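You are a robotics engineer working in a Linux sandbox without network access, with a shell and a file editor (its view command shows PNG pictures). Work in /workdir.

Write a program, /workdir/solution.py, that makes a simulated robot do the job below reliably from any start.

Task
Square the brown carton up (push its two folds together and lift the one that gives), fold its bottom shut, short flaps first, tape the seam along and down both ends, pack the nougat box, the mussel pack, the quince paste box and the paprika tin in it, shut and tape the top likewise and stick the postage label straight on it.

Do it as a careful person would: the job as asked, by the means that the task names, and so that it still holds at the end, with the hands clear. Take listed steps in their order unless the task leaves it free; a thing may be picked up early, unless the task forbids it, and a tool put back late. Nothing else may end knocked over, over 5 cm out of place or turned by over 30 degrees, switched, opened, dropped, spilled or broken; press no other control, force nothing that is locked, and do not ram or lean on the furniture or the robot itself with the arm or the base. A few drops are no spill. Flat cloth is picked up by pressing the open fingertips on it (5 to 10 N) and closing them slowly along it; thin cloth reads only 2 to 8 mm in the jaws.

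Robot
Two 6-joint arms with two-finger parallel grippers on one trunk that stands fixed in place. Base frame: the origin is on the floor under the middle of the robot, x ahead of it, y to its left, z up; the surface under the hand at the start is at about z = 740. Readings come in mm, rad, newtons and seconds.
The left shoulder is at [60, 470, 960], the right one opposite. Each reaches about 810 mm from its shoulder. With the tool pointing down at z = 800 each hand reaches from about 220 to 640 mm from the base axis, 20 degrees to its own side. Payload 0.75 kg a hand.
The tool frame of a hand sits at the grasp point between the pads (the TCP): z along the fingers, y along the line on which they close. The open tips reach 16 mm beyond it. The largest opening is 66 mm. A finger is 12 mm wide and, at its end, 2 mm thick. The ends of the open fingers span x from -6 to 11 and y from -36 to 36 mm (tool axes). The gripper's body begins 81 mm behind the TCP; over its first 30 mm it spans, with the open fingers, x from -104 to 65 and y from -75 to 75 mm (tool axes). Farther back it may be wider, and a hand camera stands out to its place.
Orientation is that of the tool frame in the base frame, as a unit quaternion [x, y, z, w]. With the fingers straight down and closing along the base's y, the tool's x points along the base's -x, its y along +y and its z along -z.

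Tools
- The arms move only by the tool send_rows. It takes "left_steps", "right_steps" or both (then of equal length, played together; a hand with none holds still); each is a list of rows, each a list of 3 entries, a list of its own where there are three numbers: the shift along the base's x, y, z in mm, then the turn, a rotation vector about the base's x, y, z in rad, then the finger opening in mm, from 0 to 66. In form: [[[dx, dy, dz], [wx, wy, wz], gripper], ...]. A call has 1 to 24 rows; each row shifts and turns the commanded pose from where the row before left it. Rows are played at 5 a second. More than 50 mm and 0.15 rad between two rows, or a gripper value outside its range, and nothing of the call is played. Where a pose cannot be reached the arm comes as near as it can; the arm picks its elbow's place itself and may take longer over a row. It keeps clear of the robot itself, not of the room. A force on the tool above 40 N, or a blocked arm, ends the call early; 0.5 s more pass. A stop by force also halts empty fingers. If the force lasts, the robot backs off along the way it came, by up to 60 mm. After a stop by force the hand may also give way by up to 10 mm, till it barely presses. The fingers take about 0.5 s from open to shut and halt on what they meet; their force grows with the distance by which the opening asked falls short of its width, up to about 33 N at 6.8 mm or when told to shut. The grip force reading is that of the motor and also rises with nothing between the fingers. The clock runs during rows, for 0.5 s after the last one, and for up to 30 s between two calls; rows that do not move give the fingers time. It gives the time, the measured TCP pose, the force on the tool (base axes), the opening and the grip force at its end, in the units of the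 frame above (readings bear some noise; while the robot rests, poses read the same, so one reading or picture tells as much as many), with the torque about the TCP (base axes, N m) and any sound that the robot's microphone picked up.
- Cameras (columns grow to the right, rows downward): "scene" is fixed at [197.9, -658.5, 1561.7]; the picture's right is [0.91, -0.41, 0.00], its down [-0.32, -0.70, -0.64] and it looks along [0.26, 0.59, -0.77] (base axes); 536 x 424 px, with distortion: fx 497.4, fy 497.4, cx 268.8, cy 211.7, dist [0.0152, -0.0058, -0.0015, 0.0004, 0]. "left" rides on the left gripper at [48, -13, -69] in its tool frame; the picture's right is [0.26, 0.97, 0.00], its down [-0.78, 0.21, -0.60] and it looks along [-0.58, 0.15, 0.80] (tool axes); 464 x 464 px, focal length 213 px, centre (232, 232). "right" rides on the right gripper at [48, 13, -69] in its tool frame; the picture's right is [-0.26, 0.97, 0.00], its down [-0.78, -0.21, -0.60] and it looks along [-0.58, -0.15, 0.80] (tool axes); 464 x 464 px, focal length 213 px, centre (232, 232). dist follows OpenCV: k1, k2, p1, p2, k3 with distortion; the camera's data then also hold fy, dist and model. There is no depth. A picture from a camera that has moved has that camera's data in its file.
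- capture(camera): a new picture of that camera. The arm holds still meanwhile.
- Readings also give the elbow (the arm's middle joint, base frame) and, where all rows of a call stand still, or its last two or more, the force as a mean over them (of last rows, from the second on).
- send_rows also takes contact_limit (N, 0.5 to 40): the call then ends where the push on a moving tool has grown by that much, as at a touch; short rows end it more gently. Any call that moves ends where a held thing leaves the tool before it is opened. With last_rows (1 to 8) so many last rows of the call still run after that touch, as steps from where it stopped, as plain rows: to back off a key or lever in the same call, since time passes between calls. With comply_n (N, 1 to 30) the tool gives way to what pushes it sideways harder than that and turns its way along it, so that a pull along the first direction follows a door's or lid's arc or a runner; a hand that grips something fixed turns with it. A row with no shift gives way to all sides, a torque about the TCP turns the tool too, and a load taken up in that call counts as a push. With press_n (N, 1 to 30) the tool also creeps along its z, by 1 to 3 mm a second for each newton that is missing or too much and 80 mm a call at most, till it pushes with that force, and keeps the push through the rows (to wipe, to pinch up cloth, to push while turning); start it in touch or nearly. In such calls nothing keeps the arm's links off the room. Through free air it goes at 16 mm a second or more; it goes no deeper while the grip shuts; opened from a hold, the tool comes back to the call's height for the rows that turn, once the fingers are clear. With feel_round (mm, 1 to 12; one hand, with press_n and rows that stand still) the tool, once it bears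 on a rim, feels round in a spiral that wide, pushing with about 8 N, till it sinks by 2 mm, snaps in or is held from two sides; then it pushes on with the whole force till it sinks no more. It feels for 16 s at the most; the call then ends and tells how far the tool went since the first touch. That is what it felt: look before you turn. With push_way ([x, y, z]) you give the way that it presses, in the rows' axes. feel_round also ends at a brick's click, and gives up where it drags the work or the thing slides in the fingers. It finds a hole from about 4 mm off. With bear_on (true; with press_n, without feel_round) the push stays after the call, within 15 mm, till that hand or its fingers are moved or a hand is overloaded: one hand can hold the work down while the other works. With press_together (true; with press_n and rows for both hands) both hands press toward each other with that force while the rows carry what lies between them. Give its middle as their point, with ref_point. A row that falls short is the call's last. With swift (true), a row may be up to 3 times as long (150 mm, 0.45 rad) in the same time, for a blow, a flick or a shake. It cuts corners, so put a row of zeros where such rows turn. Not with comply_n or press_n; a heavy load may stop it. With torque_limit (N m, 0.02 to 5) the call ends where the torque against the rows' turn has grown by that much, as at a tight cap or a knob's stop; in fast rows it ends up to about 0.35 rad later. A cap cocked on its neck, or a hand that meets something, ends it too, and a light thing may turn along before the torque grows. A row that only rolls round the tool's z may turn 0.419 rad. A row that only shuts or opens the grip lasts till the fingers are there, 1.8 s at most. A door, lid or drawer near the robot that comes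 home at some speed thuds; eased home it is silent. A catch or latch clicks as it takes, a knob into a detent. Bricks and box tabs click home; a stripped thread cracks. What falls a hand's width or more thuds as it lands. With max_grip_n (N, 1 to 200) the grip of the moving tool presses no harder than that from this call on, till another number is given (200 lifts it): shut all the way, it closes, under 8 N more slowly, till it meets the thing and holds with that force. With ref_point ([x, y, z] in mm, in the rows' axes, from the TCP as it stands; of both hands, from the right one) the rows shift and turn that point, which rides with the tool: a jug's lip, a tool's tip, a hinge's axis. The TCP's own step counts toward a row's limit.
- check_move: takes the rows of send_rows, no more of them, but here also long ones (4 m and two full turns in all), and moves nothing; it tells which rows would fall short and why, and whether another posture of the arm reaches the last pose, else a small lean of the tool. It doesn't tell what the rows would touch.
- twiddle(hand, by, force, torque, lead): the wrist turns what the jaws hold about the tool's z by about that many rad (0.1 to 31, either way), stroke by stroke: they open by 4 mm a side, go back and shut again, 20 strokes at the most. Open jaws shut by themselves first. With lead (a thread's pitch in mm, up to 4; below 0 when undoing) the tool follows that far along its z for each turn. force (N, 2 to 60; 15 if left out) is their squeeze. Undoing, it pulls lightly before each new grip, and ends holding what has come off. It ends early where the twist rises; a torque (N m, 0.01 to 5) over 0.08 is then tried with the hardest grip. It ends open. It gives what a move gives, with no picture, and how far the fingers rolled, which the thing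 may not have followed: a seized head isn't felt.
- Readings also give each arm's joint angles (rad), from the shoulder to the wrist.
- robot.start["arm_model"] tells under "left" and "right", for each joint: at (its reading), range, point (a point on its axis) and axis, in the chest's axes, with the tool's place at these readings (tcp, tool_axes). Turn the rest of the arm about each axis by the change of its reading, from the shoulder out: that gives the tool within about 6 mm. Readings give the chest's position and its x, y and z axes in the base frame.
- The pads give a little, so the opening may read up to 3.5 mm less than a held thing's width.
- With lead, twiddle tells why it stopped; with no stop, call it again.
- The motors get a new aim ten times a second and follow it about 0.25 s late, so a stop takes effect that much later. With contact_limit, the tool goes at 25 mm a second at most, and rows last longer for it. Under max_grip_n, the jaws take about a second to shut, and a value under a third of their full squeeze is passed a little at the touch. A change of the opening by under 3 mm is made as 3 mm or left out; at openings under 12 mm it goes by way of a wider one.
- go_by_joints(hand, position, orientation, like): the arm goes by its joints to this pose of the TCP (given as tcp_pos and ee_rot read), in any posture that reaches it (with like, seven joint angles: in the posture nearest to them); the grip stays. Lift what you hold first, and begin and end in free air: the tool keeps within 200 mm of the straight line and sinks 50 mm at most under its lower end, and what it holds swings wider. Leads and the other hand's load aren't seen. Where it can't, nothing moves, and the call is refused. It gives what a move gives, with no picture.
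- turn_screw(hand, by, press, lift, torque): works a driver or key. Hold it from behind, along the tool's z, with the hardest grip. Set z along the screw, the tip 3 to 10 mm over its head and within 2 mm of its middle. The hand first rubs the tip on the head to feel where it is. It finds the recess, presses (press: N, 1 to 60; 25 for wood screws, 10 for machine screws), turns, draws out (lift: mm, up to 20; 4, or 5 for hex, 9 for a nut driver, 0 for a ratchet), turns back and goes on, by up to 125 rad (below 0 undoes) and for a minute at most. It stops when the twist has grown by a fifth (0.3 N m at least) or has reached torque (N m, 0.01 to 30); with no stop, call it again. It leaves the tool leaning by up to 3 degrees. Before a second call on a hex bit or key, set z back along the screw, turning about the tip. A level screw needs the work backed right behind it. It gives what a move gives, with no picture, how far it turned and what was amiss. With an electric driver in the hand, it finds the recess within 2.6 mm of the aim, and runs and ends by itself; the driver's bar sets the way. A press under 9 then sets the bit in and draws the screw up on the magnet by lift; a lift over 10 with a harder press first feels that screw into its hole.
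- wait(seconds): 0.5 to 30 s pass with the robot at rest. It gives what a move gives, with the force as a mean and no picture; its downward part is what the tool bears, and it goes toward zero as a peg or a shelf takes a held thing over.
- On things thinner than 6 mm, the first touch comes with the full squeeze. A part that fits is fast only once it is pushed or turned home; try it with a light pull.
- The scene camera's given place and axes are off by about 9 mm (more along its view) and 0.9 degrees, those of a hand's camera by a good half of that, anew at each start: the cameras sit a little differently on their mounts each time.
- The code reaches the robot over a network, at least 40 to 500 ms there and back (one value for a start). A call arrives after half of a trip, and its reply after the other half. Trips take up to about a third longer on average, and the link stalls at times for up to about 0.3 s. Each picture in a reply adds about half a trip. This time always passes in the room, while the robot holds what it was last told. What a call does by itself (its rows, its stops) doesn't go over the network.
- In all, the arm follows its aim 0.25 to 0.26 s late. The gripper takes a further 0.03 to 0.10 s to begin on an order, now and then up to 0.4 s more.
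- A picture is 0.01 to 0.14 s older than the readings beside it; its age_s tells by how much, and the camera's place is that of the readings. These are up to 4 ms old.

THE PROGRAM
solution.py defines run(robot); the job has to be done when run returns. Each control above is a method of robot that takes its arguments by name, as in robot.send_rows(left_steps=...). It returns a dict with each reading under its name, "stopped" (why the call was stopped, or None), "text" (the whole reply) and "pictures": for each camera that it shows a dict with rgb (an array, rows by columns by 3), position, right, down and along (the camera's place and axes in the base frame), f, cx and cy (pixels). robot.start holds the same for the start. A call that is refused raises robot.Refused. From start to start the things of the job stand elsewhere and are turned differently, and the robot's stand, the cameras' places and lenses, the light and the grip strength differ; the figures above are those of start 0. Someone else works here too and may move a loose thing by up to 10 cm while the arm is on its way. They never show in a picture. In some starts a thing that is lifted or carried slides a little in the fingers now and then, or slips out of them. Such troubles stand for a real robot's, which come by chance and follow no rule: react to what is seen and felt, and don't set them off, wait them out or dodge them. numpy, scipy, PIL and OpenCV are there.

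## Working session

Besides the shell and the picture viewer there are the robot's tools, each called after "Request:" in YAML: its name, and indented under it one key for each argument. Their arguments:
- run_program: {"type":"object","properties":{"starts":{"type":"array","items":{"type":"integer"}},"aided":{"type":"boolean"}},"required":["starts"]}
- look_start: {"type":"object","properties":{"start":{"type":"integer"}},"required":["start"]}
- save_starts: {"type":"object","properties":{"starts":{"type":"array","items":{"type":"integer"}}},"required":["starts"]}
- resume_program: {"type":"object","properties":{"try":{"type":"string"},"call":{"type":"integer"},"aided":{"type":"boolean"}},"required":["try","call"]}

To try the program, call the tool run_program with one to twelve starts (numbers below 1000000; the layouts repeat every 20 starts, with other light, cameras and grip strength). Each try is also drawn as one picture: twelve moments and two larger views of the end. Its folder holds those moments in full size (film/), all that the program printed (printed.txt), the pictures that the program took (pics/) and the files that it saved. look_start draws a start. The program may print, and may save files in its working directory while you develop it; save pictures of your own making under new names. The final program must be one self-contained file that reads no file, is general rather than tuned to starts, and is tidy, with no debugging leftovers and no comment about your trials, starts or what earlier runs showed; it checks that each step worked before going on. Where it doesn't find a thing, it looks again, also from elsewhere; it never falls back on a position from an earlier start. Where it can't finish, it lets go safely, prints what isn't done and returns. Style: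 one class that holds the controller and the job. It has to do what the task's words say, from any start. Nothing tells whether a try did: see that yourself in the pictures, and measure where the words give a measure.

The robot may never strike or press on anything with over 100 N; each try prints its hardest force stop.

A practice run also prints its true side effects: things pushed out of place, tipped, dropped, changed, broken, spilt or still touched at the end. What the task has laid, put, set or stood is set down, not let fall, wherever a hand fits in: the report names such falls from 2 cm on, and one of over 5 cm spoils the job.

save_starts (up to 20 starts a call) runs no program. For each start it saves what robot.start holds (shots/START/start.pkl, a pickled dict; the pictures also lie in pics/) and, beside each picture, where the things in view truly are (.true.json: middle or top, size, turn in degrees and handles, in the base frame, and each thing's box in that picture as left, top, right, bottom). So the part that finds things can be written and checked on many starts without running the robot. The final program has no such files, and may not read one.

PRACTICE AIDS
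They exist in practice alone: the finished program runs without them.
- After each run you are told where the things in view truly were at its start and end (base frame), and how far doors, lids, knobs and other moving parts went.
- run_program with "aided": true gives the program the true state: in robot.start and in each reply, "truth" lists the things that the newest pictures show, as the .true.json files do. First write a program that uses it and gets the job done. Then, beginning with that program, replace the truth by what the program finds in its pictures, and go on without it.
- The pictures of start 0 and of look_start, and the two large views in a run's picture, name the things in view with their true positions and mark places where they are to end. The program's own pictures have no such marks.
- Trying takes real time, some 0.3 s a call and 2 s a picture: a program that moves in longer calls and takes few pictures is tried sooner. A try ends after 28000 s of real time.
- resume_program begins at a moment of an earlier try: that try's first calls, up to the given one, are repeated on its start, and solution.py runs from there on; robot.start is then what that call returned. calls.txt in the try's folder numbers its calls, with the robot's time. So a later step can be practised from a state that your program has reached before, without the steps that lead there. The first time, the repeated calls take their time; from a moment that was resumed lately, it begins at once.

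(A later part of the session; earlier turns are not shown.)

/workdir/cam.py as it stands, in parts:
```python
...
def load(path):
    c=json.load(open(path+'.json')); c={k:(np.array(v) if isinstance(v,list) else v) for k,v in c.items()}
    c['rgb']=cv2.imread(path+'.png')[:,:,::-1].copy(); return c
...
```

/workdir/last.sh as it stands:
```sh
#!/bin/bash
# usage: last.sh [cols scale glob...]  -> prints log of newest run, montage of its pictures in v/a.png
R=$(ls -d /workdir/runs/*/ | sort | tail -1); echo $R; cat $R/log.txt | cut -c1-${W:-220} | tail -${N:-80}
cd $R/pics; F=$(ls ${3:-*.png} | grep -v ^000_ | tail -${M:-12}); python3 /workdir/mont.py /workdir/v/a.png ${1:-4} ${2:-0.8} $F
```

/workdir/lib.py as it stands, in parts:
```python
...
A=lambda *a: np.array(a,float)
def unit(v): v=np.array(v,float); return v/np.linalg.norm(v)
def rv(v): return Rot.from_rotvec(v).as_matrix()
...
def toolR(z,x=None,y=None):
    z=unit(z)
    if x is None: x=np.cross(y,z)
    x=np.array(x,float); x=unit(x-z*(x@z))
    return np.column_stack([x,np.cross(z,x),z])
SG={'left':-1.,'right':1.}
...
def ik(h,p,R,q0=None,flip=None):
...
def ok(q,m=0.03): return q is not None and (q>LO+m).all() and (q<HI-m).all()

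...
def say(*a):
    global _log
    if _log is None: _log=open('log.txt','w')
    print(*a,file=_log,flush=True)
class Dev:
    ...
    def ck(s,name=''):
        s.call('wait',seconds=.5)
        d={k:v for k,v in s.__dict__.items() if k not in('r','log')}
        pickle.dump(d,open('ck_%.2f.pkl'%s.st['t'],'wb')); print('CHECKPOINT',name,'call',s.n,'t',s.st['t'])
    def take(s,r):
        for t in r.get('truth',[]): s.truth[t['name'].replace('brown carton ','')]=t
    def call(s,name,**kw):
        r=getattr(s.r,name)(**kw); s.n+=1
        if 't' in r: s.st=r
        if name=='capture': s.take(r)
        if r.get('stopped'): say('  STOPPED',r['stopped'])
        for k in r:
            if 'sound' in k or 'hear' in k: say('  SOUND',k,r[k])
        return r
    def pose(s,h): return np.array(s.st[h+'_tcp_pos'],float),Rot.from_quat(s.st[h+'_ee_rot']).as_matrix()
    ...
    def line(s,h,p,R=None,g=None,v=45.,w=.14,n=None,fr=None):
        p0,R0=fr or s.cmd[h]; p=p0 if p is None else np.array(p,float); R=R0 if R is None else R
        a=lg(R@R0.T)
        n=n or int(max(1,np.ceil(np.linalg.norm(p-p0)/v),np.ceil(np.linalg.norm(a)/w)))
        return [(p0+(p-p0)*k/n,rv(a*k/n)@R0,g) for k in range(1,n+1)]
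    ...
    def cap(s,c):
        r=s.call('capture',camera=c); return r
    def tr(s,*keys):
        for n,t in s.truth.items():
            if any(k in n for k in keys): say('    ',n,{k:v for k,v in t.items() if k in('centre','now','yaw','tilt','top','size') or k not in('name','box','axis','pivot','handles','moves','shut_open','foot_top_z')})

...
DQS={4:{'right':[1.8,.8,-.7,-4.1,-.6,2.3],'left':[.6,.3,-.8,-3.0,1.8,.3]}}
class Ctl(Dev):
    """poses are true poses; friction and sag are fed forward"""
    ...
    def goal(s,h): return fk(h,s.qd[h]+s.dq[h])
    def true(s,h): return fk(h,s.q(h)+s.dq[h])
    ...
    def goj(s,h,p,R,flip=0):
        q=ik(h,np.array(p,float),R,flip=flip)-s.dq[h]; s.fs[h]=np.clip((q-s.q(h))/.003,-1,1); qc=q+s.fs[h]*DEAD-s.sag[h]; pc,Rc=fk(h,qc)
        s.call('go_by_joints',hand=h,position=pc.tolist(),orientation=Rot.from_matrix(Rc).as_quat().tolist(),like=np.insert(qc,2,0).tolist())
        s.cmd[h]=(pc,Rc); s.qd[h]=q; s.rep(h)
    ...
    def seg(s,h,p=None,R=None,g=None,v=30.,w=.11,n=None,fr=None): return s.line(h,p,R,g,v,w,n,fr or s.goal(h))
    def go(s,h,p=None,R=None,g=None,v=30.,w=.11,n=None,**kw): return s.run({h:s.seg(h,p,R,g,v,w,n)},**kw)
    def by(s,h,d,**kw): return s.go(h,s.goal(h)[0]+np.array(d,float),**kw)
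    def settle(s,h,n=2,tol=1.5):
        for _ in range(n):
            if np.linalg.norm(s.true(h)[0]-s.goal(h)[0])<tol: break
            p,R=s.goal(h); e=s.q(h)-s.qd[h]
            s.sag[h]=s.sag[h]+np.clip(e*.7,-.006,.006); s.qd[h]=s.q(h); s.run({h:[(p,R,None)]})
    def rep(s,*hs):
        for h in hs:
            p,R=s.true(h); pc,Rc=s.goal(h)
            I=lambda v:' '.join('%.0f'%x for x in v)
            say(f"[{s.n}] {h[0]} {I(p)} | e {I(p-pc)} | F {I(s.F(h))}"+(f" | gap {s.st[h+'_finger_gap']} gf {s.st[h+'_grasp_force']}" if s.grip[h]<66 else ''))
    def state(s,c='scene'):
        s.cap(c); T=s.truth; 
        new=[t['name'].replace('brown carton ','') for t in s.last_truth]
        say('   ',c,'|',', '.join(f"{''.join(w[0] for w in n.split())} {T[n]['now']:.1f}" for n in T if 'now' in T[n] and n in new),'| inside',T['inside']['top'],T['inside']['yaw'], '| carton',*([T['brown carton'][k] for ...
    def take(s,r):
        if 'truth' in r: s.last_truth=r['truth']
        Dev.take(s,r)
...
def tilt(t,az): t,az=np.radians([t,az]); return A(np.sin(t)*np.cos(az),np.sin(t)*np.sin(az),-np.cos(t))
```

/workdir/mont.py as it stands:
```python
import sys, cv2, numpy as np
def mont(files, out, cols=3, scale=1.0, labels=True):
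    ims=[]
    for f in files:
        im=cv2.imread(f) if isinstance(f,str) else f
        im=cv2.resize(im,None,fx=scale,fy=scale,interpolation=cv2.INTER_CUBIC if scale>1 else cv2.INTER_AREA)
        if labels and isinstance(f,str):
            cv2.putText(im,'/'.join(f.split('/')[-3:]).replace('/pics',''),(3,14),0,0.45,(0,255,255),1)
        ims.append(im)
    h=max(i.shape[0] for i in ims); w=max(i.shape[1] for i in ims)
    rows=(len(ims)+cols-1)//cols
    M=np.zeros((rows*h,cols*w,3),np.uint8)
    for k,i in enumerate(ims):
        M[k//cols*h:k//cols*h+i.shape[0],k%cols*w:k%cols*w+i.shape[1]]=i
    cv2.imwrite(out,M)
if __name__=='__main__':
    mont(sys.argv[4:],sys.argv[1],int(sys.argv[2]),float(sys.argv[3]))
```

Request:
resume_program:
  try: "runs/016_start6"
  call: 100
  aided: true

```text
start 6: the program ran to its end; ended at 127 s after 25 calls; force stops 0; side effects: pc label feed is still touched; picture: runs/017_start6/film.png
truly, at the start (base frame, mm): brown carton middle [431.0, -128.0, 742.0], turned -90.0 degrees; nougat box middle [572.0, 200.0, 759.0], turned 87.0 degrees; brown carton inside top [388.0, -128.0, 816.0], turned -90.0 degrees; mussel pack middle [486.0, 193.0, 762.0], turned 82.0 degrees; quince paste box middle [398.0, 326.0, 766.0], turned 81.0 degrees; paprika tin middle [518.0, 315.0, 781.0], turned 91.0 degrees; postage label middle [372.0, 203.0, 823.0], turned 85.0 degrees; label feeder middle [346.0, 206.0, 785.0], turned 85.0 degrees; brown carton left bottom flap middle [349.0, -95.0, 748.0], turned to 0.0 degrees (shut 90.0, open 0.0); brown carton front bottom flap middle [345.0, -128.0, 742.0], turned to 0.0 degrees (shut 90.0, open 0.0); brown carton left wall middle [431.0, -95.0, 748.0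], turned to 2.0 degrees (shut 90.0, open 0.0); parcel board middle [451.0, 246.0, 744.0], turned 85.0 degrees; brown carton left top flap middle [512.0, -95.0, 748.0], turned to 0.0 degrees (shut 90.0, open 0.0); brown carton back bottom flap middle [346.0, -273.0, 751.0], turned to 0.0 degrees (shut 90.0, open 0.0); brown carton front top flap middle [516.0, -128.0, 742.0], turned to 0.0 degrees (shut 90.0, open 0.0); brown carton back wall middle [431.0, -273.0, 751.0], turned to 178.0 degrees (shut 90.0, open 0.0)
truly, at the end (base frame, mm): brown carton middle [437.0, -62.0, 742.0], turned -90.0 degrees; nougat box middle [572.0, 200.0, 759.0], turned 87.0 degrees; brown carton inside top [395.0, -62.0, 816.0], turned -90.0 degrees; mussel pack middle [486.0, 193.0, 762.0], turned 82.0 degrees; quince paste box middle [398.0, 327.0, 766.0], turned 81.0 degrees; paprika tin middle [517.0, 316.0, 781.0], turned 91.0 degrees; postage label middle [371.0, 204.0, 823.0], turned 85.0 degrees; brown carton left wall middle [437.0, -23.0, 773.0], turned to 21.9 degrees (shut 90.0, open 0.0); brown carton back wall middle [438.0, -196.0, 800.0], turned to 158.1 degrees (shut 90.0, open 0.0); brown carton left top flap middle [518.0, -23.0, 773.0], turned to -0.3 degrees (shut 90.0, open 0.0); brown carton left bottom flap middle [356.0, -24.0, 772.0], turned to 0.1 degrees (shut 90.0, open 0.0); brown carton back bottom flap middle [353.0, -197.0, 800.0], turned to 0.2 degrees (shut 90.0, open 0.0); brown carton back top flap middle [523.0, -196.0, 800.0], turned to 0.1 degrees (shut 90.0, open 0.0); brown carton front top flap middle [522.0, -61.0, 743.0], turned to 1.2 degrees (shut 90.0, open 0.0); brown carton right top flap middle [519.0, -234.0, 769.0], turned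 to 0.3 degrees (shut 90.0, open 0.0); brown carton front bottom flap middle [352.0, -62.0, 742.0], turned to 0.5 degrees (shut 90.0, open 0.0)
truly, parts that move: brown carton left bottom flap turns from 90 (shut) to 0 (open) degrees: 0 at the start, 0 to 0.1 on the way, 0.1 at the end; brown carton front bottom flap turns from 90 (shut) to 0 (open) degrees: 0 at the start, 0 to 0.5 on the way, 0.5 at the end; brown carton left wall turns from 90 (shut) to 0 (open) degrees: 2 at the start, 2 to 66.6 on the way, 21.9 at the end; brown carton left top flap turns from 90 (shut) to 0 (open) degrees: 0 at the start, -0.3 to 0.1 on the way, -0.3 at the end; brown carton back bottom flap turns from 90 (shut) to 0 (open) degrees: 0 at the start, 0 to 0.2 on the way, 0.2 at the end; brown carton front top flap turns from 90 (shut) to 0 (open) degrees: 0 at the start, 0 to 1.2 on the way, 1.2 at the end; brown carton back wall turns from 90 (shut) to 0 (open) degrees: 178 at the start, 113.4 to 178 on the way, 158.1 at the end; brown carton right wall turns from 90 (shut) to 0 (open) degrees: 2 at the start, 2 to 66.6 on the way, 21.9 at the end
loaded /workdir/runs/016_start6/ck_99.40.pkl
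CHECKPOINT sixty call 111 t 110.2
```

```bash
cd /workdir && W=190 M=12 ./last.sh 4 0.8
```

```text
/workdir/runs/017_start6/
[101] r 446 -305 782 | e 9 -34 -8 | F -2 -29 -4
    scene | lbf 0.1, fbf 0.1, lw 11.6, ltf -0.3, bbf 0.2, ftf 0.8, bw 168.4, btf 0.0, rw 11.6 | inside [397.0, -54.0, 817.0] -90.0 | carton [439.0, -53.0, 742.0] -90.0 0
[103] r 443 -300 796 | e 6 -23 -6 | F 11 -14 -4
[103] l 443 61 757 | e 6 7 1 | F 11 -0 4
    scene | lbf 0.1, fbf 0.3, lw 17.1, ltf -0.3, bbf 0.2, ftf 0.8, bw 162.9, btf 0.0, rw 17.1 | inside [396.0, -52.0, 817.0] -90.0 | carton [439.0, -51.0, 743.0] -90.0 0
[105] r 441 -291 820 | e 4 -14 -4 | F 0 -11 -4
[105] l 443 63 757 | e 6 8 1 | F 7 4 7
    scene | lbf 0.1, fbf 0.3, lw 28.2, ltf -0.3, bbf 0.2, ftf 0.8, bw 151.8, btf 0.1, rw 28.2 | inside [396.0, -52.0, 817.0] -90.0 | carton [438.0, -51.0, 743.0] -90.0 1
[107] r 441 -268 853 | e 4 -9 -1 | F 0 -8 -2
[107] l 443 65 758 | e 6 8 2 | F 8 3 5
    scene | lbf 0.1, lw 44.7, ltf -0.3, ftf 0.8, bw 135.3, btf 0.1, rw 44.7, rtf 0.3, rbf 0.2 | inside [396.0, -52.0, 818.0] -90.0 | carton [438.0, -51.0, 744.0] -90.0 1
[109] r 441 -236 881 | e 4 -6 4 | F -4 -7 0
[109] l 443 58 761 | e 6 1 6 | F 7 -5 8
    scene | lbf 0.1, lw 66.5, ltf -0.3, bbf 0.2, bw 113.6, btf 0.1, rw 66.4, rtf 0.3, rbf 0.2 | inside [396.0, -62.0, 820.0] -90.0 | carton [438.0, -59.0, 746.0] -90.0 2
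[112] r 438 -278 873 | e 1 0 -5 | F 11 6 -3
    scene | lbf 0.1, fbf 0.5, lw 21.9, ltf -0.3, bbf 0.2, ftf 1.2, bw 158.1, btf 0.1, rw 21.9 | inside [395.0, -62.0, 816.0] -90.0 | carton [437.0, -62.0, 742.0] -90.0 0
[114] r 437 -279 852 | e 0 -1 -2 | F 2 1 5
[115] r 437 -234 864 | e -0 -1 -3 | F -10 -5 -0
    scene | lbf 0.1, fbf 0.5, lw 21.9, ltf -0.3, bbf 0.2, ftf 1.2, bw 158.1, btf 0.1, rw 21.9 | inside [395.0, -62.0, 816.0] -90.0 | carton [437.0, -62.0, 742.0] -90.0 0
[117] r 438 -199 878 | e 1 -1 -4 | F -10 -6 0
    scene | lbf 0.1, fbf 0.5, lw 21.9, ltf -0.3, bbf 0.2, ftf 1.2, bw 158.1, btf 0.1, rw 21.9 | inside [395.0, -62.0, 816.0] -90.0 | carton [437.0, -62.0, 742.0] -90.0 0
[119] r 438 -162 885 | e 1 -2 -2 | F -5 -6 1
    scene | lbf 0.1, fbf 0.5, lw 21.9, ltf -0.3, bbf 0.2, ftf 1.2, bw 158.1, btf 0.1, rw 21.9 | inside [395.0, -62.0, 816.0] -90.0 | carton [437.0, -62.0, 742.0] -90.0 0
[122] r 436 -226 891 | e -1 -0 -6 | F 12 5 -3
    scene | lbf 0.1, fbf 0.5, lw 21.9, ltf -0.3, bbf 0.2, ftf 1.2, bw 158.1, btf 0.1, rw 21.9 | inside [395.0, -62.0, 816.0] -90.0 | carton [437.0, -62.0, 742.0] -90.0 0
    scene | lbf 0.1, fbf 0.5, lw 21.9, ltf -0.3, bbf 0.2, ftf 1.2, bw 158.1, btf 0.1, rw 21.9 | inside [395.0, -62.0, 816.0] -90.0 | carton [437.0, -62.0, 742.0] -90.0 0
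```

View /workdir/v/a.png

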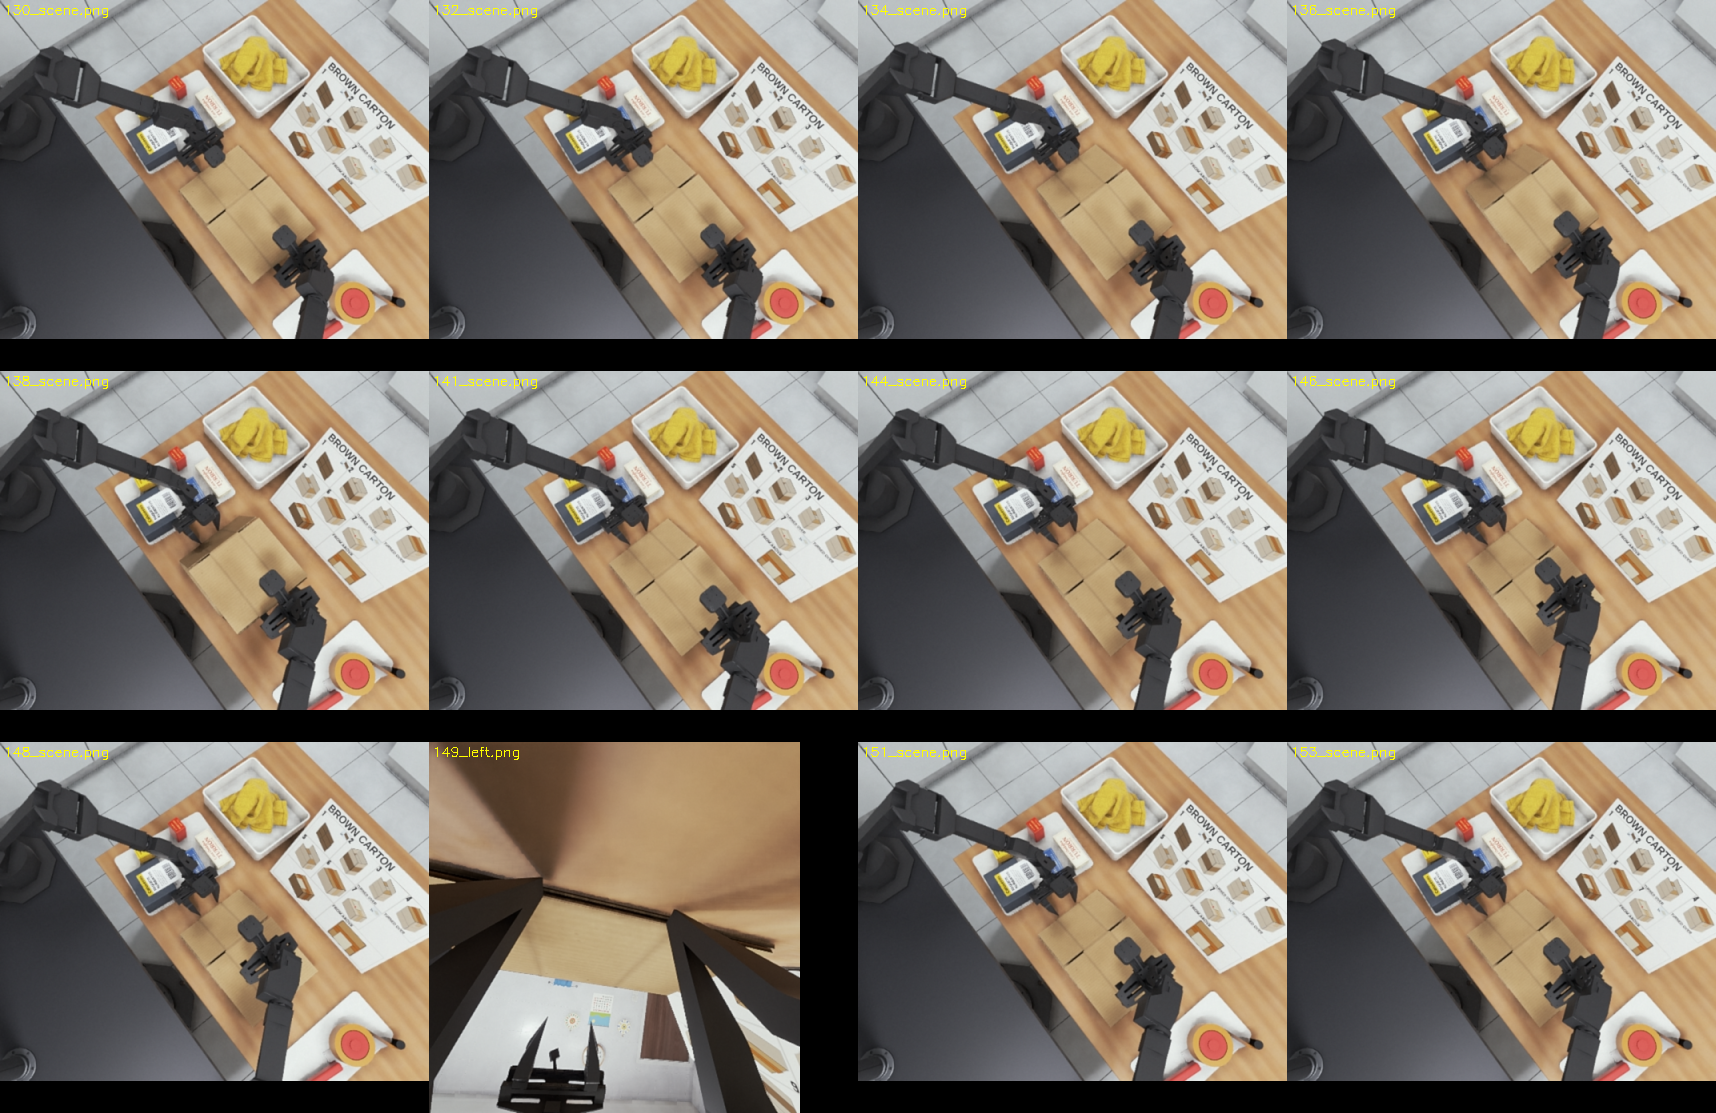

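```bash
cd /workdir && python3 - <<'EOF'
s=open('lib.py').read()
i=s.index("        say('   ',c,'|'"); j=s.index("    def take(s,r):\n        if 'truth' in r")
s=s[:i]+'''        ab=lambda n:''.join(w[0] for w in n.split()); walls=[T[n]['now'] if n[0] in 'lr' else 180-T[n]['now'] for n in new if n.endswith('wall')]
        I=lambda v:' '.join('%.0f'%x for x in v)
        say('    th',*['%.1f'%w for w in walls[:1]],'|',' '.join(f"{ab(n)[:2]} {T[n]['now']:.0f}" for n in sorted(new,key=lambda n:ab(n)[1::-1]) if n.endswith('flap') and abs(T[n]['now'])>1.5),'| in',I(T['inside']['top']),T['inside']['yaw'],*(['| c',I(T['brown carton']['centre']),T['brown carton']['yaw'],T['brown carton']['tilt']] if 'brown carton' in new else []))
'''+s[j:]
open('lib.py','w').write(s)
EOF
cat > solution.py <<'EOF'
import sys; sys.path.insert(0,'/workdir')
from lib import *
def run(robot):
    d=Ctl(robot,DQS[6])
    def side(t,az):
        R=toolR(tilt(t,az),-tilt(90,az)); return R,A(-6,0,16)
    def at(h,p,t,n=4):
        R,o=side(t,-90 if h=='left' else 90); return d.seg(h,A(*p)-R@o,R,n=n)
    x=437; yA=48-85; yB=-307+151-85
    def arc(th,push,r=145): th=np.radians(th); return (x,yB-r*np.cos(th)+push,744+r*np.sin(th)-6)
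    d.run({'right':at('right',arc(60,8),15,12),'left':at('left',(x,yA-6,746),42,12)}); d.state()
    d.run({'right':at('right',arc(72,3,130),15,5),'left':at('left',(x,yA-6,748),52,5)}); d.state(); d.ck('72')
    for th in (90,100,110,120):
        d.run({'right':at('right',arc(th,3,125),15,6)}); d.rep('left'); d.state()
        d.run({'right':at('right',arc(th-20,-3,125),15,6)}); d.state()
        d.run({'right':at('right',arc(th-40,-3,125),15,6)}); d.state()
    d.run({'right':at('right',arc(60,-3,125),15,6)}); d.state(); d.call('wait',seconds=10); d.state()
EOF
```

```text
(no output)
```

Request:
resume_program:
  try: "runs/017_start6"
  call: 111
  aided: true

```text
start 6: the program ran to its end; ended at 152 s after 33 calls; force stops 0; side effects: carton right bottom is still touched; picture: runs/018_start6/film.png
truly, at the start (base frame, mm): brown carton middle [431.0, -128.0, 742.0], turned -90.0 degrees; nougat box middle [572.0, 200.0, 759.0], turned 87.0 degrees; brown carton inside top [388.0, -128.0, 816.0], turned -90.0 degrees; mussel pack middle [486.0, 193.0, 762.0], turned 82.0 degrees; quince paste box middle [398.0, 326.0, 766.0], turned 81.0 degrees; paprika tin middle [518.0, 315.0, 781.0], turned 91.0 degrees; postage label middle [372.0, 203.0, 823.0], turned 85.0 degrees; label feeder middle [346.0, 206.0, 785.0], turned 85.0 degrees; brown carton left bottom flap middle [349.0, -95.0, 748.0], turned to 0.0 degrees (shut 90.0, open 0.0); brown carton front bottom flap middle [345.0, -128.0, 742.0], turned to 0.0 degrees (shut 90.0, open 0.0); brown carton left wall middle [431.0, -95.0, 748.0], turned to 2.0 degrees (shut 90.0, open 0.0); parcel board middle [451.0, 246.0, 744.0], turned 85.0 degrees; brown carton left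 top flap middle [512.0, -95.0, 748.0], turned to 0.0 degrees (shut 90.0, open 0.0); brown carton back bottom flap middle [346.0, -273.0, 751.0], turned to 0.0 degrees (shut 90.0, open 0.0); brown carton front top flap middle [516.0, -128.0, 742.0], turned to 0.0 degrees (shut 90.0, open 0.0); brown carton back wall middle [431.0, -273.0, 751.0], turned to 178.0 degrees (shut 90.0, open 0.0)
truly, at the end (base frame, mm): brown carton middle [450.0, -144.0, 742.0], turned -89.0 degrees; nougat box middle [572.0, 200.0, 759.0], turned 87.0 degrees; brown carton inside top [408.0, -145.0, 816.0], turned -89.0 degrees; mussel pack middle [486.0, 193.0, 762.0], turned 82.0 degrees; quince paste box middle [398.0, 327.0, 766.0], turned 81.0 degrees; paprika tin middle [517.0, 315.0, 781.0], turned 91.0 degrees; postage label middle [372.0, 203.0, 823.0], turned 85.0 degrees; brown carton right wall middle [453.0, -281.0, 809.0], turned to 65.7 degrees (shut 90.0, open 0.0); brown carton left wall middle [449.0, -67.0, 811.0], turned to 65.7 degrees (shut 90.0, open 0.0); brown carton right bottom flap middle [372.0, -282.0, 809.0], turned to 0.2 degrees (shut 90.0, open 0.0); brown carton left bottom flap middle [368.0, -69.0, 811.0], turned to 0.1 degrees (shut 90.0, open 0.0); brown carton left top flap middle [530.0, -66.0, 811.0], turned to -0.3 degrees (shut 90.0, open 0.0); brown carton right top flap middle [534.0, -279.0, 809.0], turned to 0.3 degrees (shut 90.0, open 0.0); brown carton back wall middle [451.0, -204.0, 878.0], turned to 114.3 degrees (shut 90.0, open 0.0); brown carton back bottom flap middle [366.0, -205.0, 878.0], turned to 0.2 degrees (shut 90.0, open 0.0); brown carton front bottom flap middle [365.0, -146.0, 742.0], turned to 0.3 degrees (shut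 90.0, open 0.0)
truly, parts that move: brown carton left bottom flap turns from 90 (shut) to 0 (open) degrees: 0 at the start, 0 to 0.1 on the way, 0.1 at the end; brown carton front bottom flap turns from 90 (shut) to 0 (open) degrees: 0 at the start, 0 to 0.3 on the way, 0.3 at the end; brown carton left wall turns from 90 (shut) to 0 (open) degrees: 2 at the start, 2 to 103.4 on the way, 65.7 at the end; brown carton left top flap turns from 90 (shut) to 0 (open) degrees: 0 at the start, -0.3 to 0 on the way, -0.3 at the end; brown carton back bottom flap turns from 90 (shut) to 0 (open) degrees: 0 at the start, 0 to 0.2 on the way, 0.2 at the end; brown carton front top flap turns from 90 (shut) to 0 (open) degrees: 0 at the start, 0 to 1.5 on the way, 1.3 at the end; brown carton back wall turns from 90 (shut) to 0 (open) degrees: 178 at the start, 76.6 to 178 on the way, 114.3 at the end; brown carton right wall turns from 90 (shut) to 0 (open) degrees: 2 at the start, 2 to 103.4 on the way, 65.7 at the end
loaded /workdir/runs/017_start6/ck_110.20.pkl
CHECKPOINT 72 call 116 t 116.1
```

```bash
cd /workdir && W=190 M=12 ./last.sh 4 0.7
```

```text
/workdir/runs/018_start6/
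[112] r 437 -320 876 | e 0 -4 -1 | F 10 1 -2
[112] l 445 -22 758 | e 8 6 4 | F -11 16 13
    th 64.2 |  | in 397 -141 819 -91.0 | c 440 -140 744 -91.0 1
[114] r 442 -293 886 | e 5 -5 11 | F -15 -11 21
[114] l 445 -21 756 | e 8 6 3 | F 1 7 10
    th 76.4 |  | in 399 -142 819 -90.0 | c 441 -140 745 -90.0 2
[117] r 437 -252 875 | e 0 -4 -2 | F -9 -6 3
[117] l 445 -21 756 | e 8 6 3 | F -2 7 10
    th 94.1 |  | in 399 -143 820 -90.0 | c 441 -140 746 -90.0 2
[119] r 436 -299 865 | e -1 -2 -5 | F 11 3 -3
    th 73.8 |  | in 400 -142 820 -90.0 | c 442 -140 746 -90.0 1
[121] r 438 -336 846 | e 1 -1 -2 | F 3 0 5
    th 57.4 |  | in 401 -142 819 -89.0 | c 443 -139 745 -89.0 2
[123] r 440 -237 872 | e 3 -11 -3 | F -10 -13 1
[123] l 445 -21 756 | e 8 6 3 | F -2 6 10
    th 97.8 |  | in 401 -136 830 -90.0 | c 441 -141 755 -90.0 4
[125] r 438 -276 870 | e 1 -1 -5 | F 11 4 -3
    th 82.7 |  | in 402 -142 822 -89.0 | c 443 -140 747 -89.0 1
[127] r 436 -317 856 | e -1 -0 -4 | F 11 2 -3
    th 66.4 |  | in 402 -142 819 -89.0 | c 444 -140 745 -89.0 2
[129] r 448 -233 866 | e 11 -28 -3 | F -10 -26 3
[129] l 445 -21 757 | e 8 6 3 | F -3 10 10
    th 102.9 |  | in 401 -142 821 -91.0 | c 441 -140 746 -91.0 2
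[131] r 435 -256 872 | e -2 -2 -5 | F 11 4 -4
    th 91.3 |  | in 402 -141 822 -90.0 | c 443 -140 747 -90.0 1
[133] r 437 -298 865 | e 0 -2 -4 | F 11 4 -2
    th 74.1 |  | in 403 -143 819 -89.0 | c 444 -140 745 -89.0 2
[135] r 455 -225 856 | e 18 -40 -5 | F -9 -34 4
[135] l 457 -11 756 | e 20 16 2 | F 2 19 11
    th 103.4 |  | in 410 -132 821 -92.0 | c 451 -131 746 -92.0 2
[137] r 437 -236 870 | e -0 -4 -5 | F 10 4 -3
    th 99.3 |  | in 410 -138 825 -90.0 | c 447 -139 748 -90.0 3
[139] r 437 -276 870 | e -0 -1 -5 | F 12 4 -3
    th 81.4 |  | in 410 -139 823 -90.0 | c 448 -139 747 -90.0 3
[141] r 437 -318 858 | e -0 -1 -2 | F 11 2 -2
    th 66.1 |  | in 408 -145 816 -89.0 | c 450 -144 742 -89.0 0
    th 65.7 |  | in 408 -145 816 -89.0 | c 450 -144 742 -89.0 0
```

```bash
cd /workdir
cat >> lib.py <<'EOF'
def look(h,eye,at,up):
    """tool pose whose camera stands at eye and looks at at"""
    s=SG[h]; along=unit([-.58,-.15*s,.8]); down=unit([-.78,-.21*s,-.6]); Rc=toolR(along,y=down)
    R=toolR(np.array(at,float)-eye,y=-np.array(up,float))@Rc.T
    return np.array(eye,float)-R@A(48,13*s,-69),R
def shot(d,h):
    r=d.cap(h); c=r['pictures'][h]; pl,Rl=d.true(h); p0,R0=d.pose(h); M=Rl@R0.T
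    return dict(im=c['rgb'][...,::-1].copy(),C=pl+M@(np.array(c['position'])-p0),R=M@np.column_stack([c['right'],c['down'],c['along']]),f=c['f'],cx=c['cx'],cy=c['cy'])
def ortho(c,o,e1,e2,r1,r2,st=.5,grid=50,gam=1.):
    a,b=np.meshgrid(np.arange(*r1,st),np.arange(*r2,st)); P=np.array(o,float)+a[...,None]*np.array(e1,float)+b[...,None]*np.array(e2,float)
    X=(P-c['C'])@c['R']; z=np.maximum(X[...,2],1e-3); im=cv2.remap(c['im'],(c['cx']+c['f']*X[...,0]/z).astype('f'),(c['cy']+c['f']*X[...,1]/z).astype('f'),cv2.INTER_CUBIC)
    im=(255*(im/255.)**gam).astype('u1'); H,W=im.shape[:2]
    if grid:
        for v in range(int(np.ceil(r1[0]/grid))*grid,int(r1[1]),grid): k=int((v-r1[0])/st); cv2.line(im,(k,0),(k,H),(0,200,0),1); cv2.putText(im,str(v),(k,H-4),0,.4,(255,0,0))
        for v in range(int(np.ceil(r2[0]/grid))*grid,int(r2[1]),grid): k=int((v-r2[0])/st); cv2.line(im,(0,k),(W,k),(0,200,0),1); cv2.putText(im,str(v),(0,k-2),0,.4,(255,0,0))
    return im
EOF
cat > solution.py <<'EOF'
import sys; sys.path.insert(0,'/workdir')
from lib import *
def run(robot):
    d=Ctl(robot,DQS[6]); out=[]
    for eye,at in (((460,-480,1000),(460,-480,740)),((580,-500,920),(580,-500,740)),((370,-490,920),(370,-490,740)),((540,-640,850),(560,-500,770)),((420,-660,860),(460,-500,770)),((560,-370,860),(570,-500,770)),((400,-350,860),(440,-490,770)),((660,-540,870),(590,-510,770))):
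        best=None; eye=A(*eye)
        for az in range(0,360,20):
          up=np.cross(unit(A(*at)-eye),np.cross(tilt(90,az),unit(A(*at)-eye))) if eye[0]==at[0] else rv(unit(A(*at)-eye)*np.radians(az))@A(0,0,1)
          p,R=look('right',eye,at,up)
          low=min((p+R@A(*v))[2] for v in((0,36,16),(0,-36,16),(25,75,-80),(25,-75,-80),(-25,75,-80),(-25,-75,-80),(-104,0,-100)))
          for f in (0,1):
            q=ik('right',p,R,flip=f)
            if ok(q,.1) and low>815 and abs(q[4])>.2:
                c=np.abs(q-d.q('right')).sum()
                if best is None or c<best[0]: best=(c,p,R,f)
        if best is None: say('none',eye); continue
        d.by('right',[0,0,40]) if d.goal('right')[0][2]<900 else 0
        try: d.goj('right',*best[1:]); out.append(shot(d,'right'))
        except robot.Refused as e: say(e)
    pickle.dump(out,open('gun.pkl','wb'))
EOF
```

```text
(no output)
```

Request:
run_program:
  starts: [6]

```text
start 6: the program ran to its end; ended at 7 s after 7 calls; force stops 0; side effects: none; picture: runs/019_start6/film.png
truly, at the start (base frame, mm): brown carton middle [431.0, -128.0, 742.0], turned -90.0 degrees; nougat box middle [572.0, 200.0, 759.0], turned 87.0 degrees; brown carton inside top [388.0, -128.0, 816.0], turned -90.0 degrees; mussel pack middle [486.0, 193.0, 762.0], turned 82.0 degrees; quince paste box middle [398.0, 326.0, 766.0], turned 81.0 degrees; paprika tin middle [518.0, 315.0, 781.0], turned 91.0 degrees; postage label middle [372.0, 203.0, 823.0], turned 85.0 degrees; label feeder middle [346.0, 206.0, 785.0], turned 85.0 degrees; brown carton left bottom flap middle [349.0, -95.0, 748.0], turned to 0.0 degrees (shut 90.0, open 0.0); brown carton front bottom flap middle [345.0, -128.0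, 742.0], turned to 0.0 degrees (shut 90.0, open 0.0); brown carton left wall middle [431.0, -95.0, 748.0], turned to 2.0 degrees (shut 90.0, open 0.0); parcel board middle [451.0, 246.0, 744.0], turned 85.0 degrees; brown carton left top flap middle [512.0, -95.0, 748.0], turned to 0.0 degrees (shut 90.0, open 0.0); brown carton back bottom flap middle [346.0, -273.0, 751.0], turned to 0.0 degrees (shut 90.0, open 0.0); brown carton front top flap middle [516.0, -128.0, 742.0], turned to 0.0 degrees (shut 90.0, open 0.0); brown carton back wall middle [431.0, -273.0, 751.0], turned to 178.0 degrees (shut 90.0, open 0.0)
truly, at the end (base frame, mm): brown carton middle [431.0, -128.0, 742.0], turned -90.0 degrees; nougat box middle [572.0, 200.0, 759.0], turned 87.0 degrees; brown carton inside top [388.0, -128.0, 816.0], turned -90.0 degrees; mussel pack middle [486.0, 193.0, 762.0], turned 82.0 degrees; quince paste box middle [398.0, 326.0, 766.0], turned 81.0 degrees; paprika tin middle [518.0, 315.0, 781.0], turned 91.0 degrees; postage label middle [372.0, 203.0, 823.0], turned 85.0 degrees; tape gun board middle [460.0, -490.0, 744.0], turned -90.0 degrees; red tape gun middle [459.0, -477.0, 777.0], turned 0.0 degrees; brown carton right bottom flap middle [349.0, -305.0, 744.0], turned to -0.0 degrees (shut 90.0, open 0.0); brown carton right wall middle [431.0, -306.0, 744.0], turned to 2.0 degrees (shut 90.0, open 0.0); brown carton back bottom flap middle [346.0, -273.0, 751.0], turned to 0.0 degrees (shut 90.0, open 0.0); brown carton back wall middle [431.0, -273.0, 751.0], turned to 178.0 degrees (shut 90.0, open 0.0); label feeder middle [346.0, 206.0, 785.0], turned 85.0 degrees; brown carton right top flap middle [512.0, -305.0, 744.0], turned to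 -0.0 degrees (shut 90.0, open 0.0); brown carton back top flap middle [516.0, -273.0, 751.0], turned to 0.0 degrees (shut 90.0, open 0.0)
truly, parts that move: brown carton left bottom flap turns from 90 (shut) to 0 (open) degrees: 0 at the start, 0 to 0 on the way, 0 at the end; brown carton front bottom flap turns from 90 (shut) to 0 (open) degrees: 0 at the start, 0 to 0 on the way, 0 at the end; brown carton left wall turns from 90 (shut) to 0 (open) degrees: 2 at the start, 2 to 2 on the way, 2 at the end; brown carton left top flap turns from 90 (shut) to 0 (open) degrees: 0 at the start, 0 to 0 on the way, 0 at the end; brown carton back bottom flap turns from 90 (shut) to 0 (open) degrees: 0 at the start, 0 to 0 on the way, 0 at the end; brown carton front top flap turns from 90 (shut) to 0 (open) degrees: 0 at the start, 0 to 0 on the way, 0 at the end; brown carton back wall turns from 90 (shut) to 0 (open) degrees: 178 at the start, 178 to 178 on the way, 178 at the end; brown carton back top flap turns from 90 (shut) to 0 (open) degrees: 0 at the start, 0 to 0 on the way, 0 at the end
```

```bash
cd /workdir && W=190 M=12 ./last.sh 4 1
```

```text
/workdir/runs/019_start6/
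[1] r 458 -479 913 | e -0 -0 -2 | F 1 -1 3
[3] r 579 -500 832 | e -1 -1 -3 | F -17 5 2
[5] r 578 -500 865 | e -1 -1 -10 | F -0 0 -6
[6] r 369 -490 832 | e 0 -1 -3 | F 10 -2 -5
none [ 540. -640.  850.]
none [ 420. -660.  860.]
none [ 560. -370.  860.]
none [ 400. -350.  860.]
none [ 660. -540.  870.]
```

View /workdir/v/a.png

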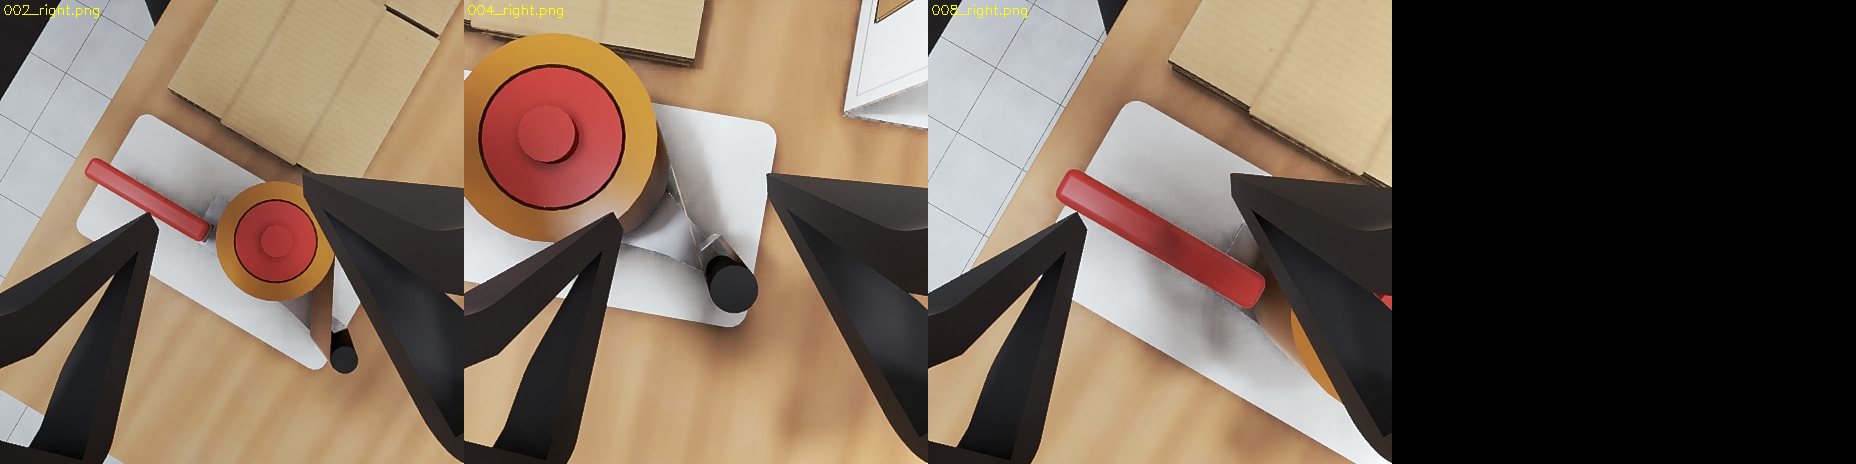

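```bash
cd /workdir && cat > an5.py <<'EOF'
from lib import *
from mont import mont
o=pickle.load(open('runs/019_start6/gun.pkl','rb')); G=A(459,-477,0)
ims=[ortho(o[0],G+[0,0,803],[1,0,0],[0,-1,0],(-170,180),(-80,90),.45,50,.8),ortho(o[1],G+[0,0,803],[1,0,0],[0,-1,0],(-170,180),(-80,90),.45,50,.8),ortho(o[2],G+[0,0,790],[1,0,0],[0,-1,0],(-170,180),(-80,90),.45,50,.8),ortho(o[1],G+[0,0,751],[1,0,0],[0,-1,0],(-170,180),(-80,90),.45,50,.8)]
ims.append(cv2.resize(o[1]['im'][190:330,170:330],None,fx=2.7,fy=2.7,interpolation=cv2.INTER_CUBIC)); ims.append(cv2.resize(o[0]['im'][270:385,280:400],None,fx=3.2,fy=3.2,interpolation=cv2.INTER_CUBIC))
mont(ims,'v/a.png',2,1)
print([c['C'] for c in o])
EOF
python3 an5.py
```

```text
[array([ 460.13, -480.97,  999.33]), array([ 579.75, -502.22,  917.75]), array([ 370.28, -491.59,  918.11])]
```

View /workdir/v/a.png

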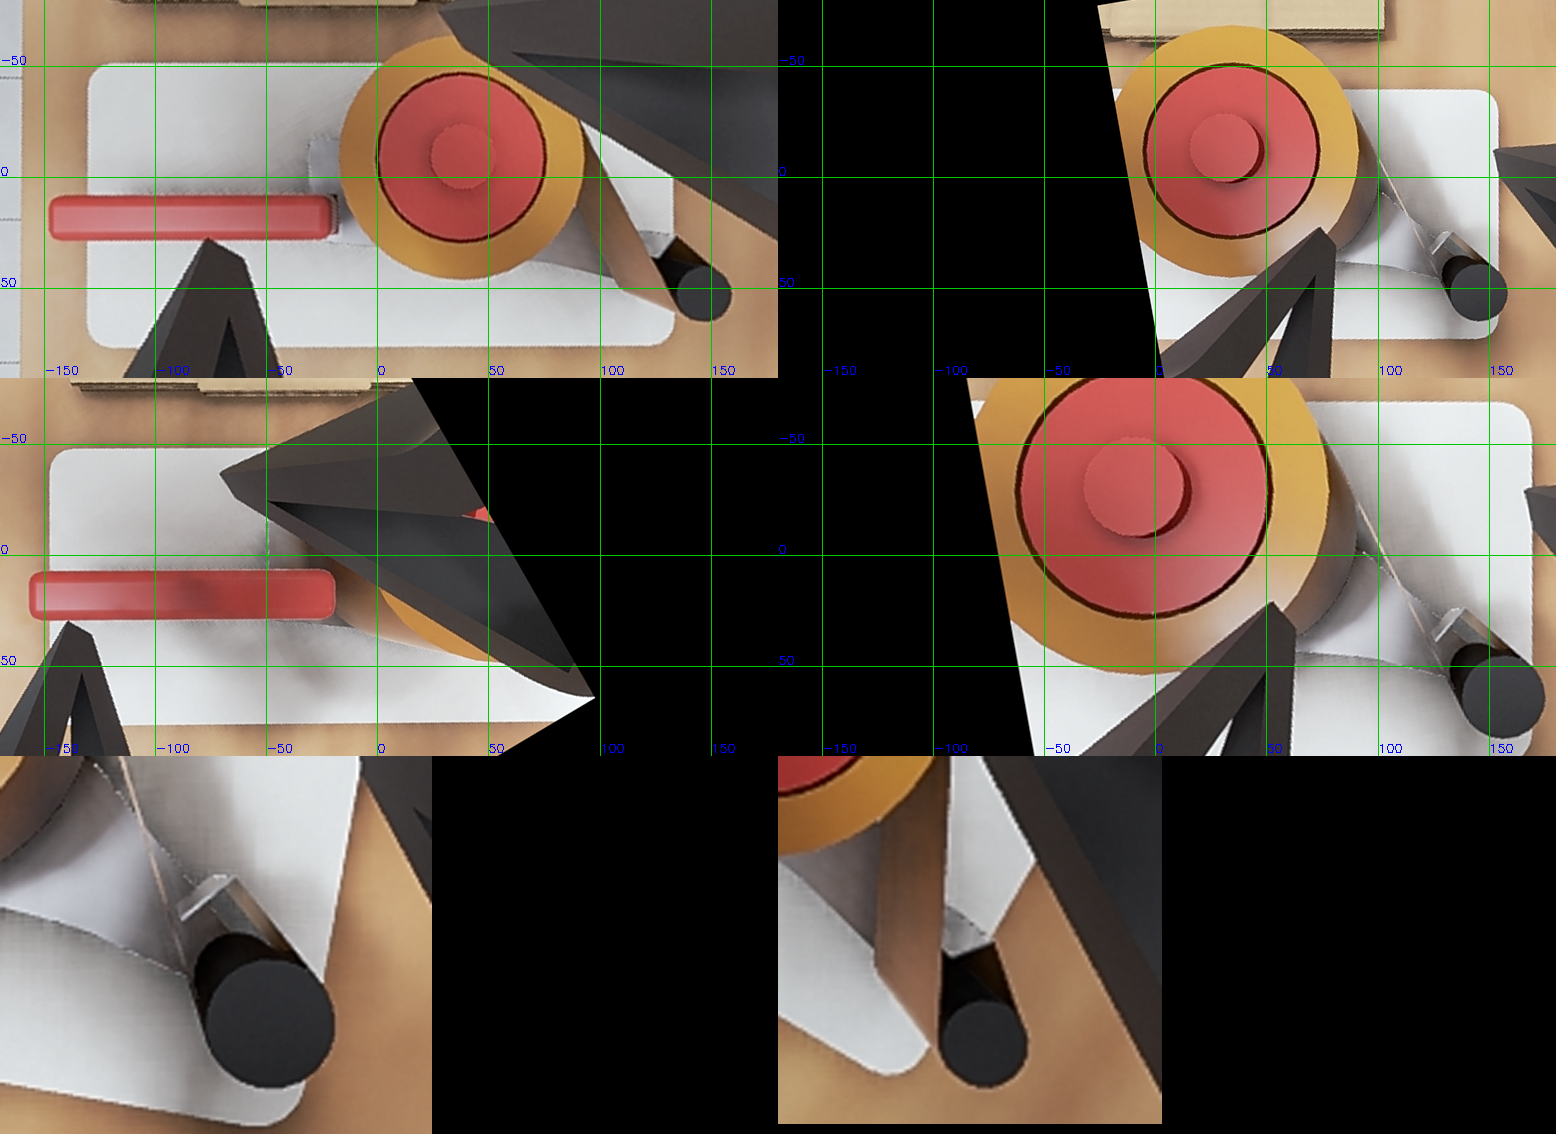

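```bash
cd /workdir
cat > solution.py <<'EOF'
import sys; sys.path.insert(0,'/workdir')
from lib import *
def view(d,h,eye,at):
    best=None; eye=A(*eye); at=A(*at); n=unit(at-eye); u0=unit(np.cross(n,A(.3,.5,.8)))
    for az in range(0,360,15):
        p,R=look(h,eye,at,rv(n*np.radians(az))@u0)
        for f in (0,1):
            q=ik(h,p,R,flip=f)
            if ok(q,.1) and abs(q[4])>.15:
                c=np.abs(q-d.q(h)).sum()
                if best is None or c<best[0]: best=(c,p,R,f)
    if best is None: say('none',eye); return
    try: d.goj(h,*best[1:]); return shot(d,h)
    except d.r.Refused as e: say(e)
def run(robot):
    d=Ctl(robot,DQS[6]); out=[]; G=A(459,-477,777)
    R=toolR([0,0,-1],[1,0,0]); P=G+A(-56,-18,-6)
    say(ik('right',P,R,flip=0))
    R=toolR([0,0,-1],[-1,0,0])
    d.goj('right',P+[0,0,100],R); d.go('right',P+[0,0,30]); d.go('right',P,v=10); d.settle('right'); d.cap('right')
    d.go('right',g=0,n=4); d.cap('right'); d.ck('gripped')
    d.go('right',P+[0,0,150],v=15); d.cap('right'); d.tr('red tape')
    R2=toolR([0,1,0],[-np.cos(.5),0,np.sin(.5)])
    d.go('right',A(340,-250,1080),R2); d.cap('right'); d.tr('red tape'); d.cap('scene')
    p,R=d.true('right'); ro=p+R@A(-197,-32,-6); say('roller',ro)
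    for e in ((0,130,0),(0,130,60),(70,110,-30),(-60,110,-70),(30,90,110)):
        c=view(d,'left',ro+A(*e),ro)
        if c: out.append(c)
    pickle.dump((out,d.true('right')),open('gun.pkl','wb')); d.ck('held')
EOF
```

```text
(no output)
```

Request:
run_program:
  starts: [6]
  aided: true

```text
start 6: the program ran to its end; ended at 17 s after 15 calls; force stops 0; side effects: pc gun is still touched; picture: runs/020_start6/film.png
truly, at the start (base frame, mm): brown carton middle [431.0, -128.0, 742.0], turned -90.0 degrees; nougat box middle [572.0, 200.0, 759.0], turned 87.0 degrees; brown carton inside top [388.0, -128.0, 816.0], turned -90.0 degrees; mussel pack middle [486.0, 193.0, 762.0], turned 82.0 degrees; quince paste box middle [398.0, 326.0, 766.0], turned 81.0 degrees; paprika tin middle [518.0, 315.0, 781.0], turned 91.0 degrees; postage label middle [372.0, 203.0, 823.0], turned 85.0 degrees; label feeder middle [346.0, 206.0, 785.0], turned 85.0 degrees; brown carton left bottom flap middle [349.0, -95.0, 748.0], turned to 0.0 degrees (shut 90.0, open 0.0); brown carton front bottom flap middle [345.0, -128.0, 742.0], turned to 0.0 degrees (shut 90.0, open 0.0); brown carton left wall middle [431.0, -95.0, 748.0], turned to 2.0 degrees (shut 90.0, open 0.0); parcel board middle [451.0, 246.0, 744.0], turned 85.0 degrees; brown carton left top flap middle [512.0, -95.0, 748.0], turned to 0.0 degrees (shut 90.0, open 0.0); brown carton back bottom flap middle [346.0, -273.0, 751.0], turned to 0.0 degrees (shut 90.0, open 0.0); brown carton front top flap middle [516.0, -128.0, 742.0], turned to 0.0 degrees (shut 90.0, open 0.0); brown carton back wall middle [431.0, -273.0, 751.0], turned to 178.0 degrees (shut 90.0, open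 0.0)
truly, at the end (base frame, mm): brown carton middle [431.0, -128.0, 742.0], turned -90.0 degrees; nougat box middle [572.0, 200.0, 759.0], turned 87.0 degrees; brown carton inside top [388.0, -128.0, 816.0], turned -90.0 degrees; mussel pack middle [486.0, 193.0, 762.0], turned 82.0 degrees; quince paste box middle [398.0, 326.0, 766.0], turned 81.0 degrees; paprika tin middle [518.0, 315.0, 781.0], turned 91.0 degrees; postage label middle [372.0, 203.0, 823.0], turned 85.0 degrees; red tape gun middle [393.0, -218.0, 1067.0], turned 41.0 degrees; label feeder middle [346.0, 206.0, 785.0], turned 85.0 degrees; parcel board middle [451.0, 246.0, 744.0], turned 85.0 degrees; brown carton back bottom flap middle [346.0, -273.0, 751.0], turned to 0.0 degrees (shut 90.0, open 0.0); brown carton back wall middle [431.0, -273.0, 751.0], turned to 178.0 degrees (shut 90.0, open 0.0); brown carton front bottom flap middle [345.0, -128.0, 742.0], turned to 0.0 degrees (shut 90.0, open 0.0); brown carton left bottom flap middle [349.0, -95.0, 748.0], turned to 0.0 degrees (shut 90.0, open 0.0); brown carton back top flap middle [516.0, -273.0, 751.0], turned to 0.0 degrees (shut 90.0, open 0.0); brown carton left wall middle [431.0, -95.0, 748.0], turned to 2.0 degrees (shut 90.0, open 0.0)
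truly, parts that move: brown carton left bottom flap turns from 90 (shut) to 0 (open) degrees: 0 at the start, 0 to 0 on the way, 0 at the end; brown carton front bottom flap turns from 90 (shut) to 0 (open) degrees: 0 at the start, 0 to 0 on the way, 0 at the end; brown carton left wall turns from 90 (shut) to 0 (open) degrees: 2 at the start, 2 to 2 on the way, 2 at the end; brown carton left top flap turns from 90 (shut) to 0 (open) degrees: 0 at the start, 0 to 0 on the way, 0 at the end; brown carton back bottom flap turns from 90 (shut) to 0 (open) degrees: 0 at the start, 0 to 0 on the way, 0 at the end; brown carton front top flap turns from 90 (shut) to 0 (open) degrees: 0 at the start, 0 to 0 on the way, 0 at the end; brown carton back wall turns from 90 (shut) to 0 (open) degrees: 178 at the start, 178 to 178 on the way, 178 at the end; brown carton back top flap turns from 90 (shut) to 0 (open) degrees: 0 at the start, 0 to 0 on the way, 0 at the end
CHECKPOINT gripped call 9 t 8.9
CHECKPOINT held call 15 t 16.5
```

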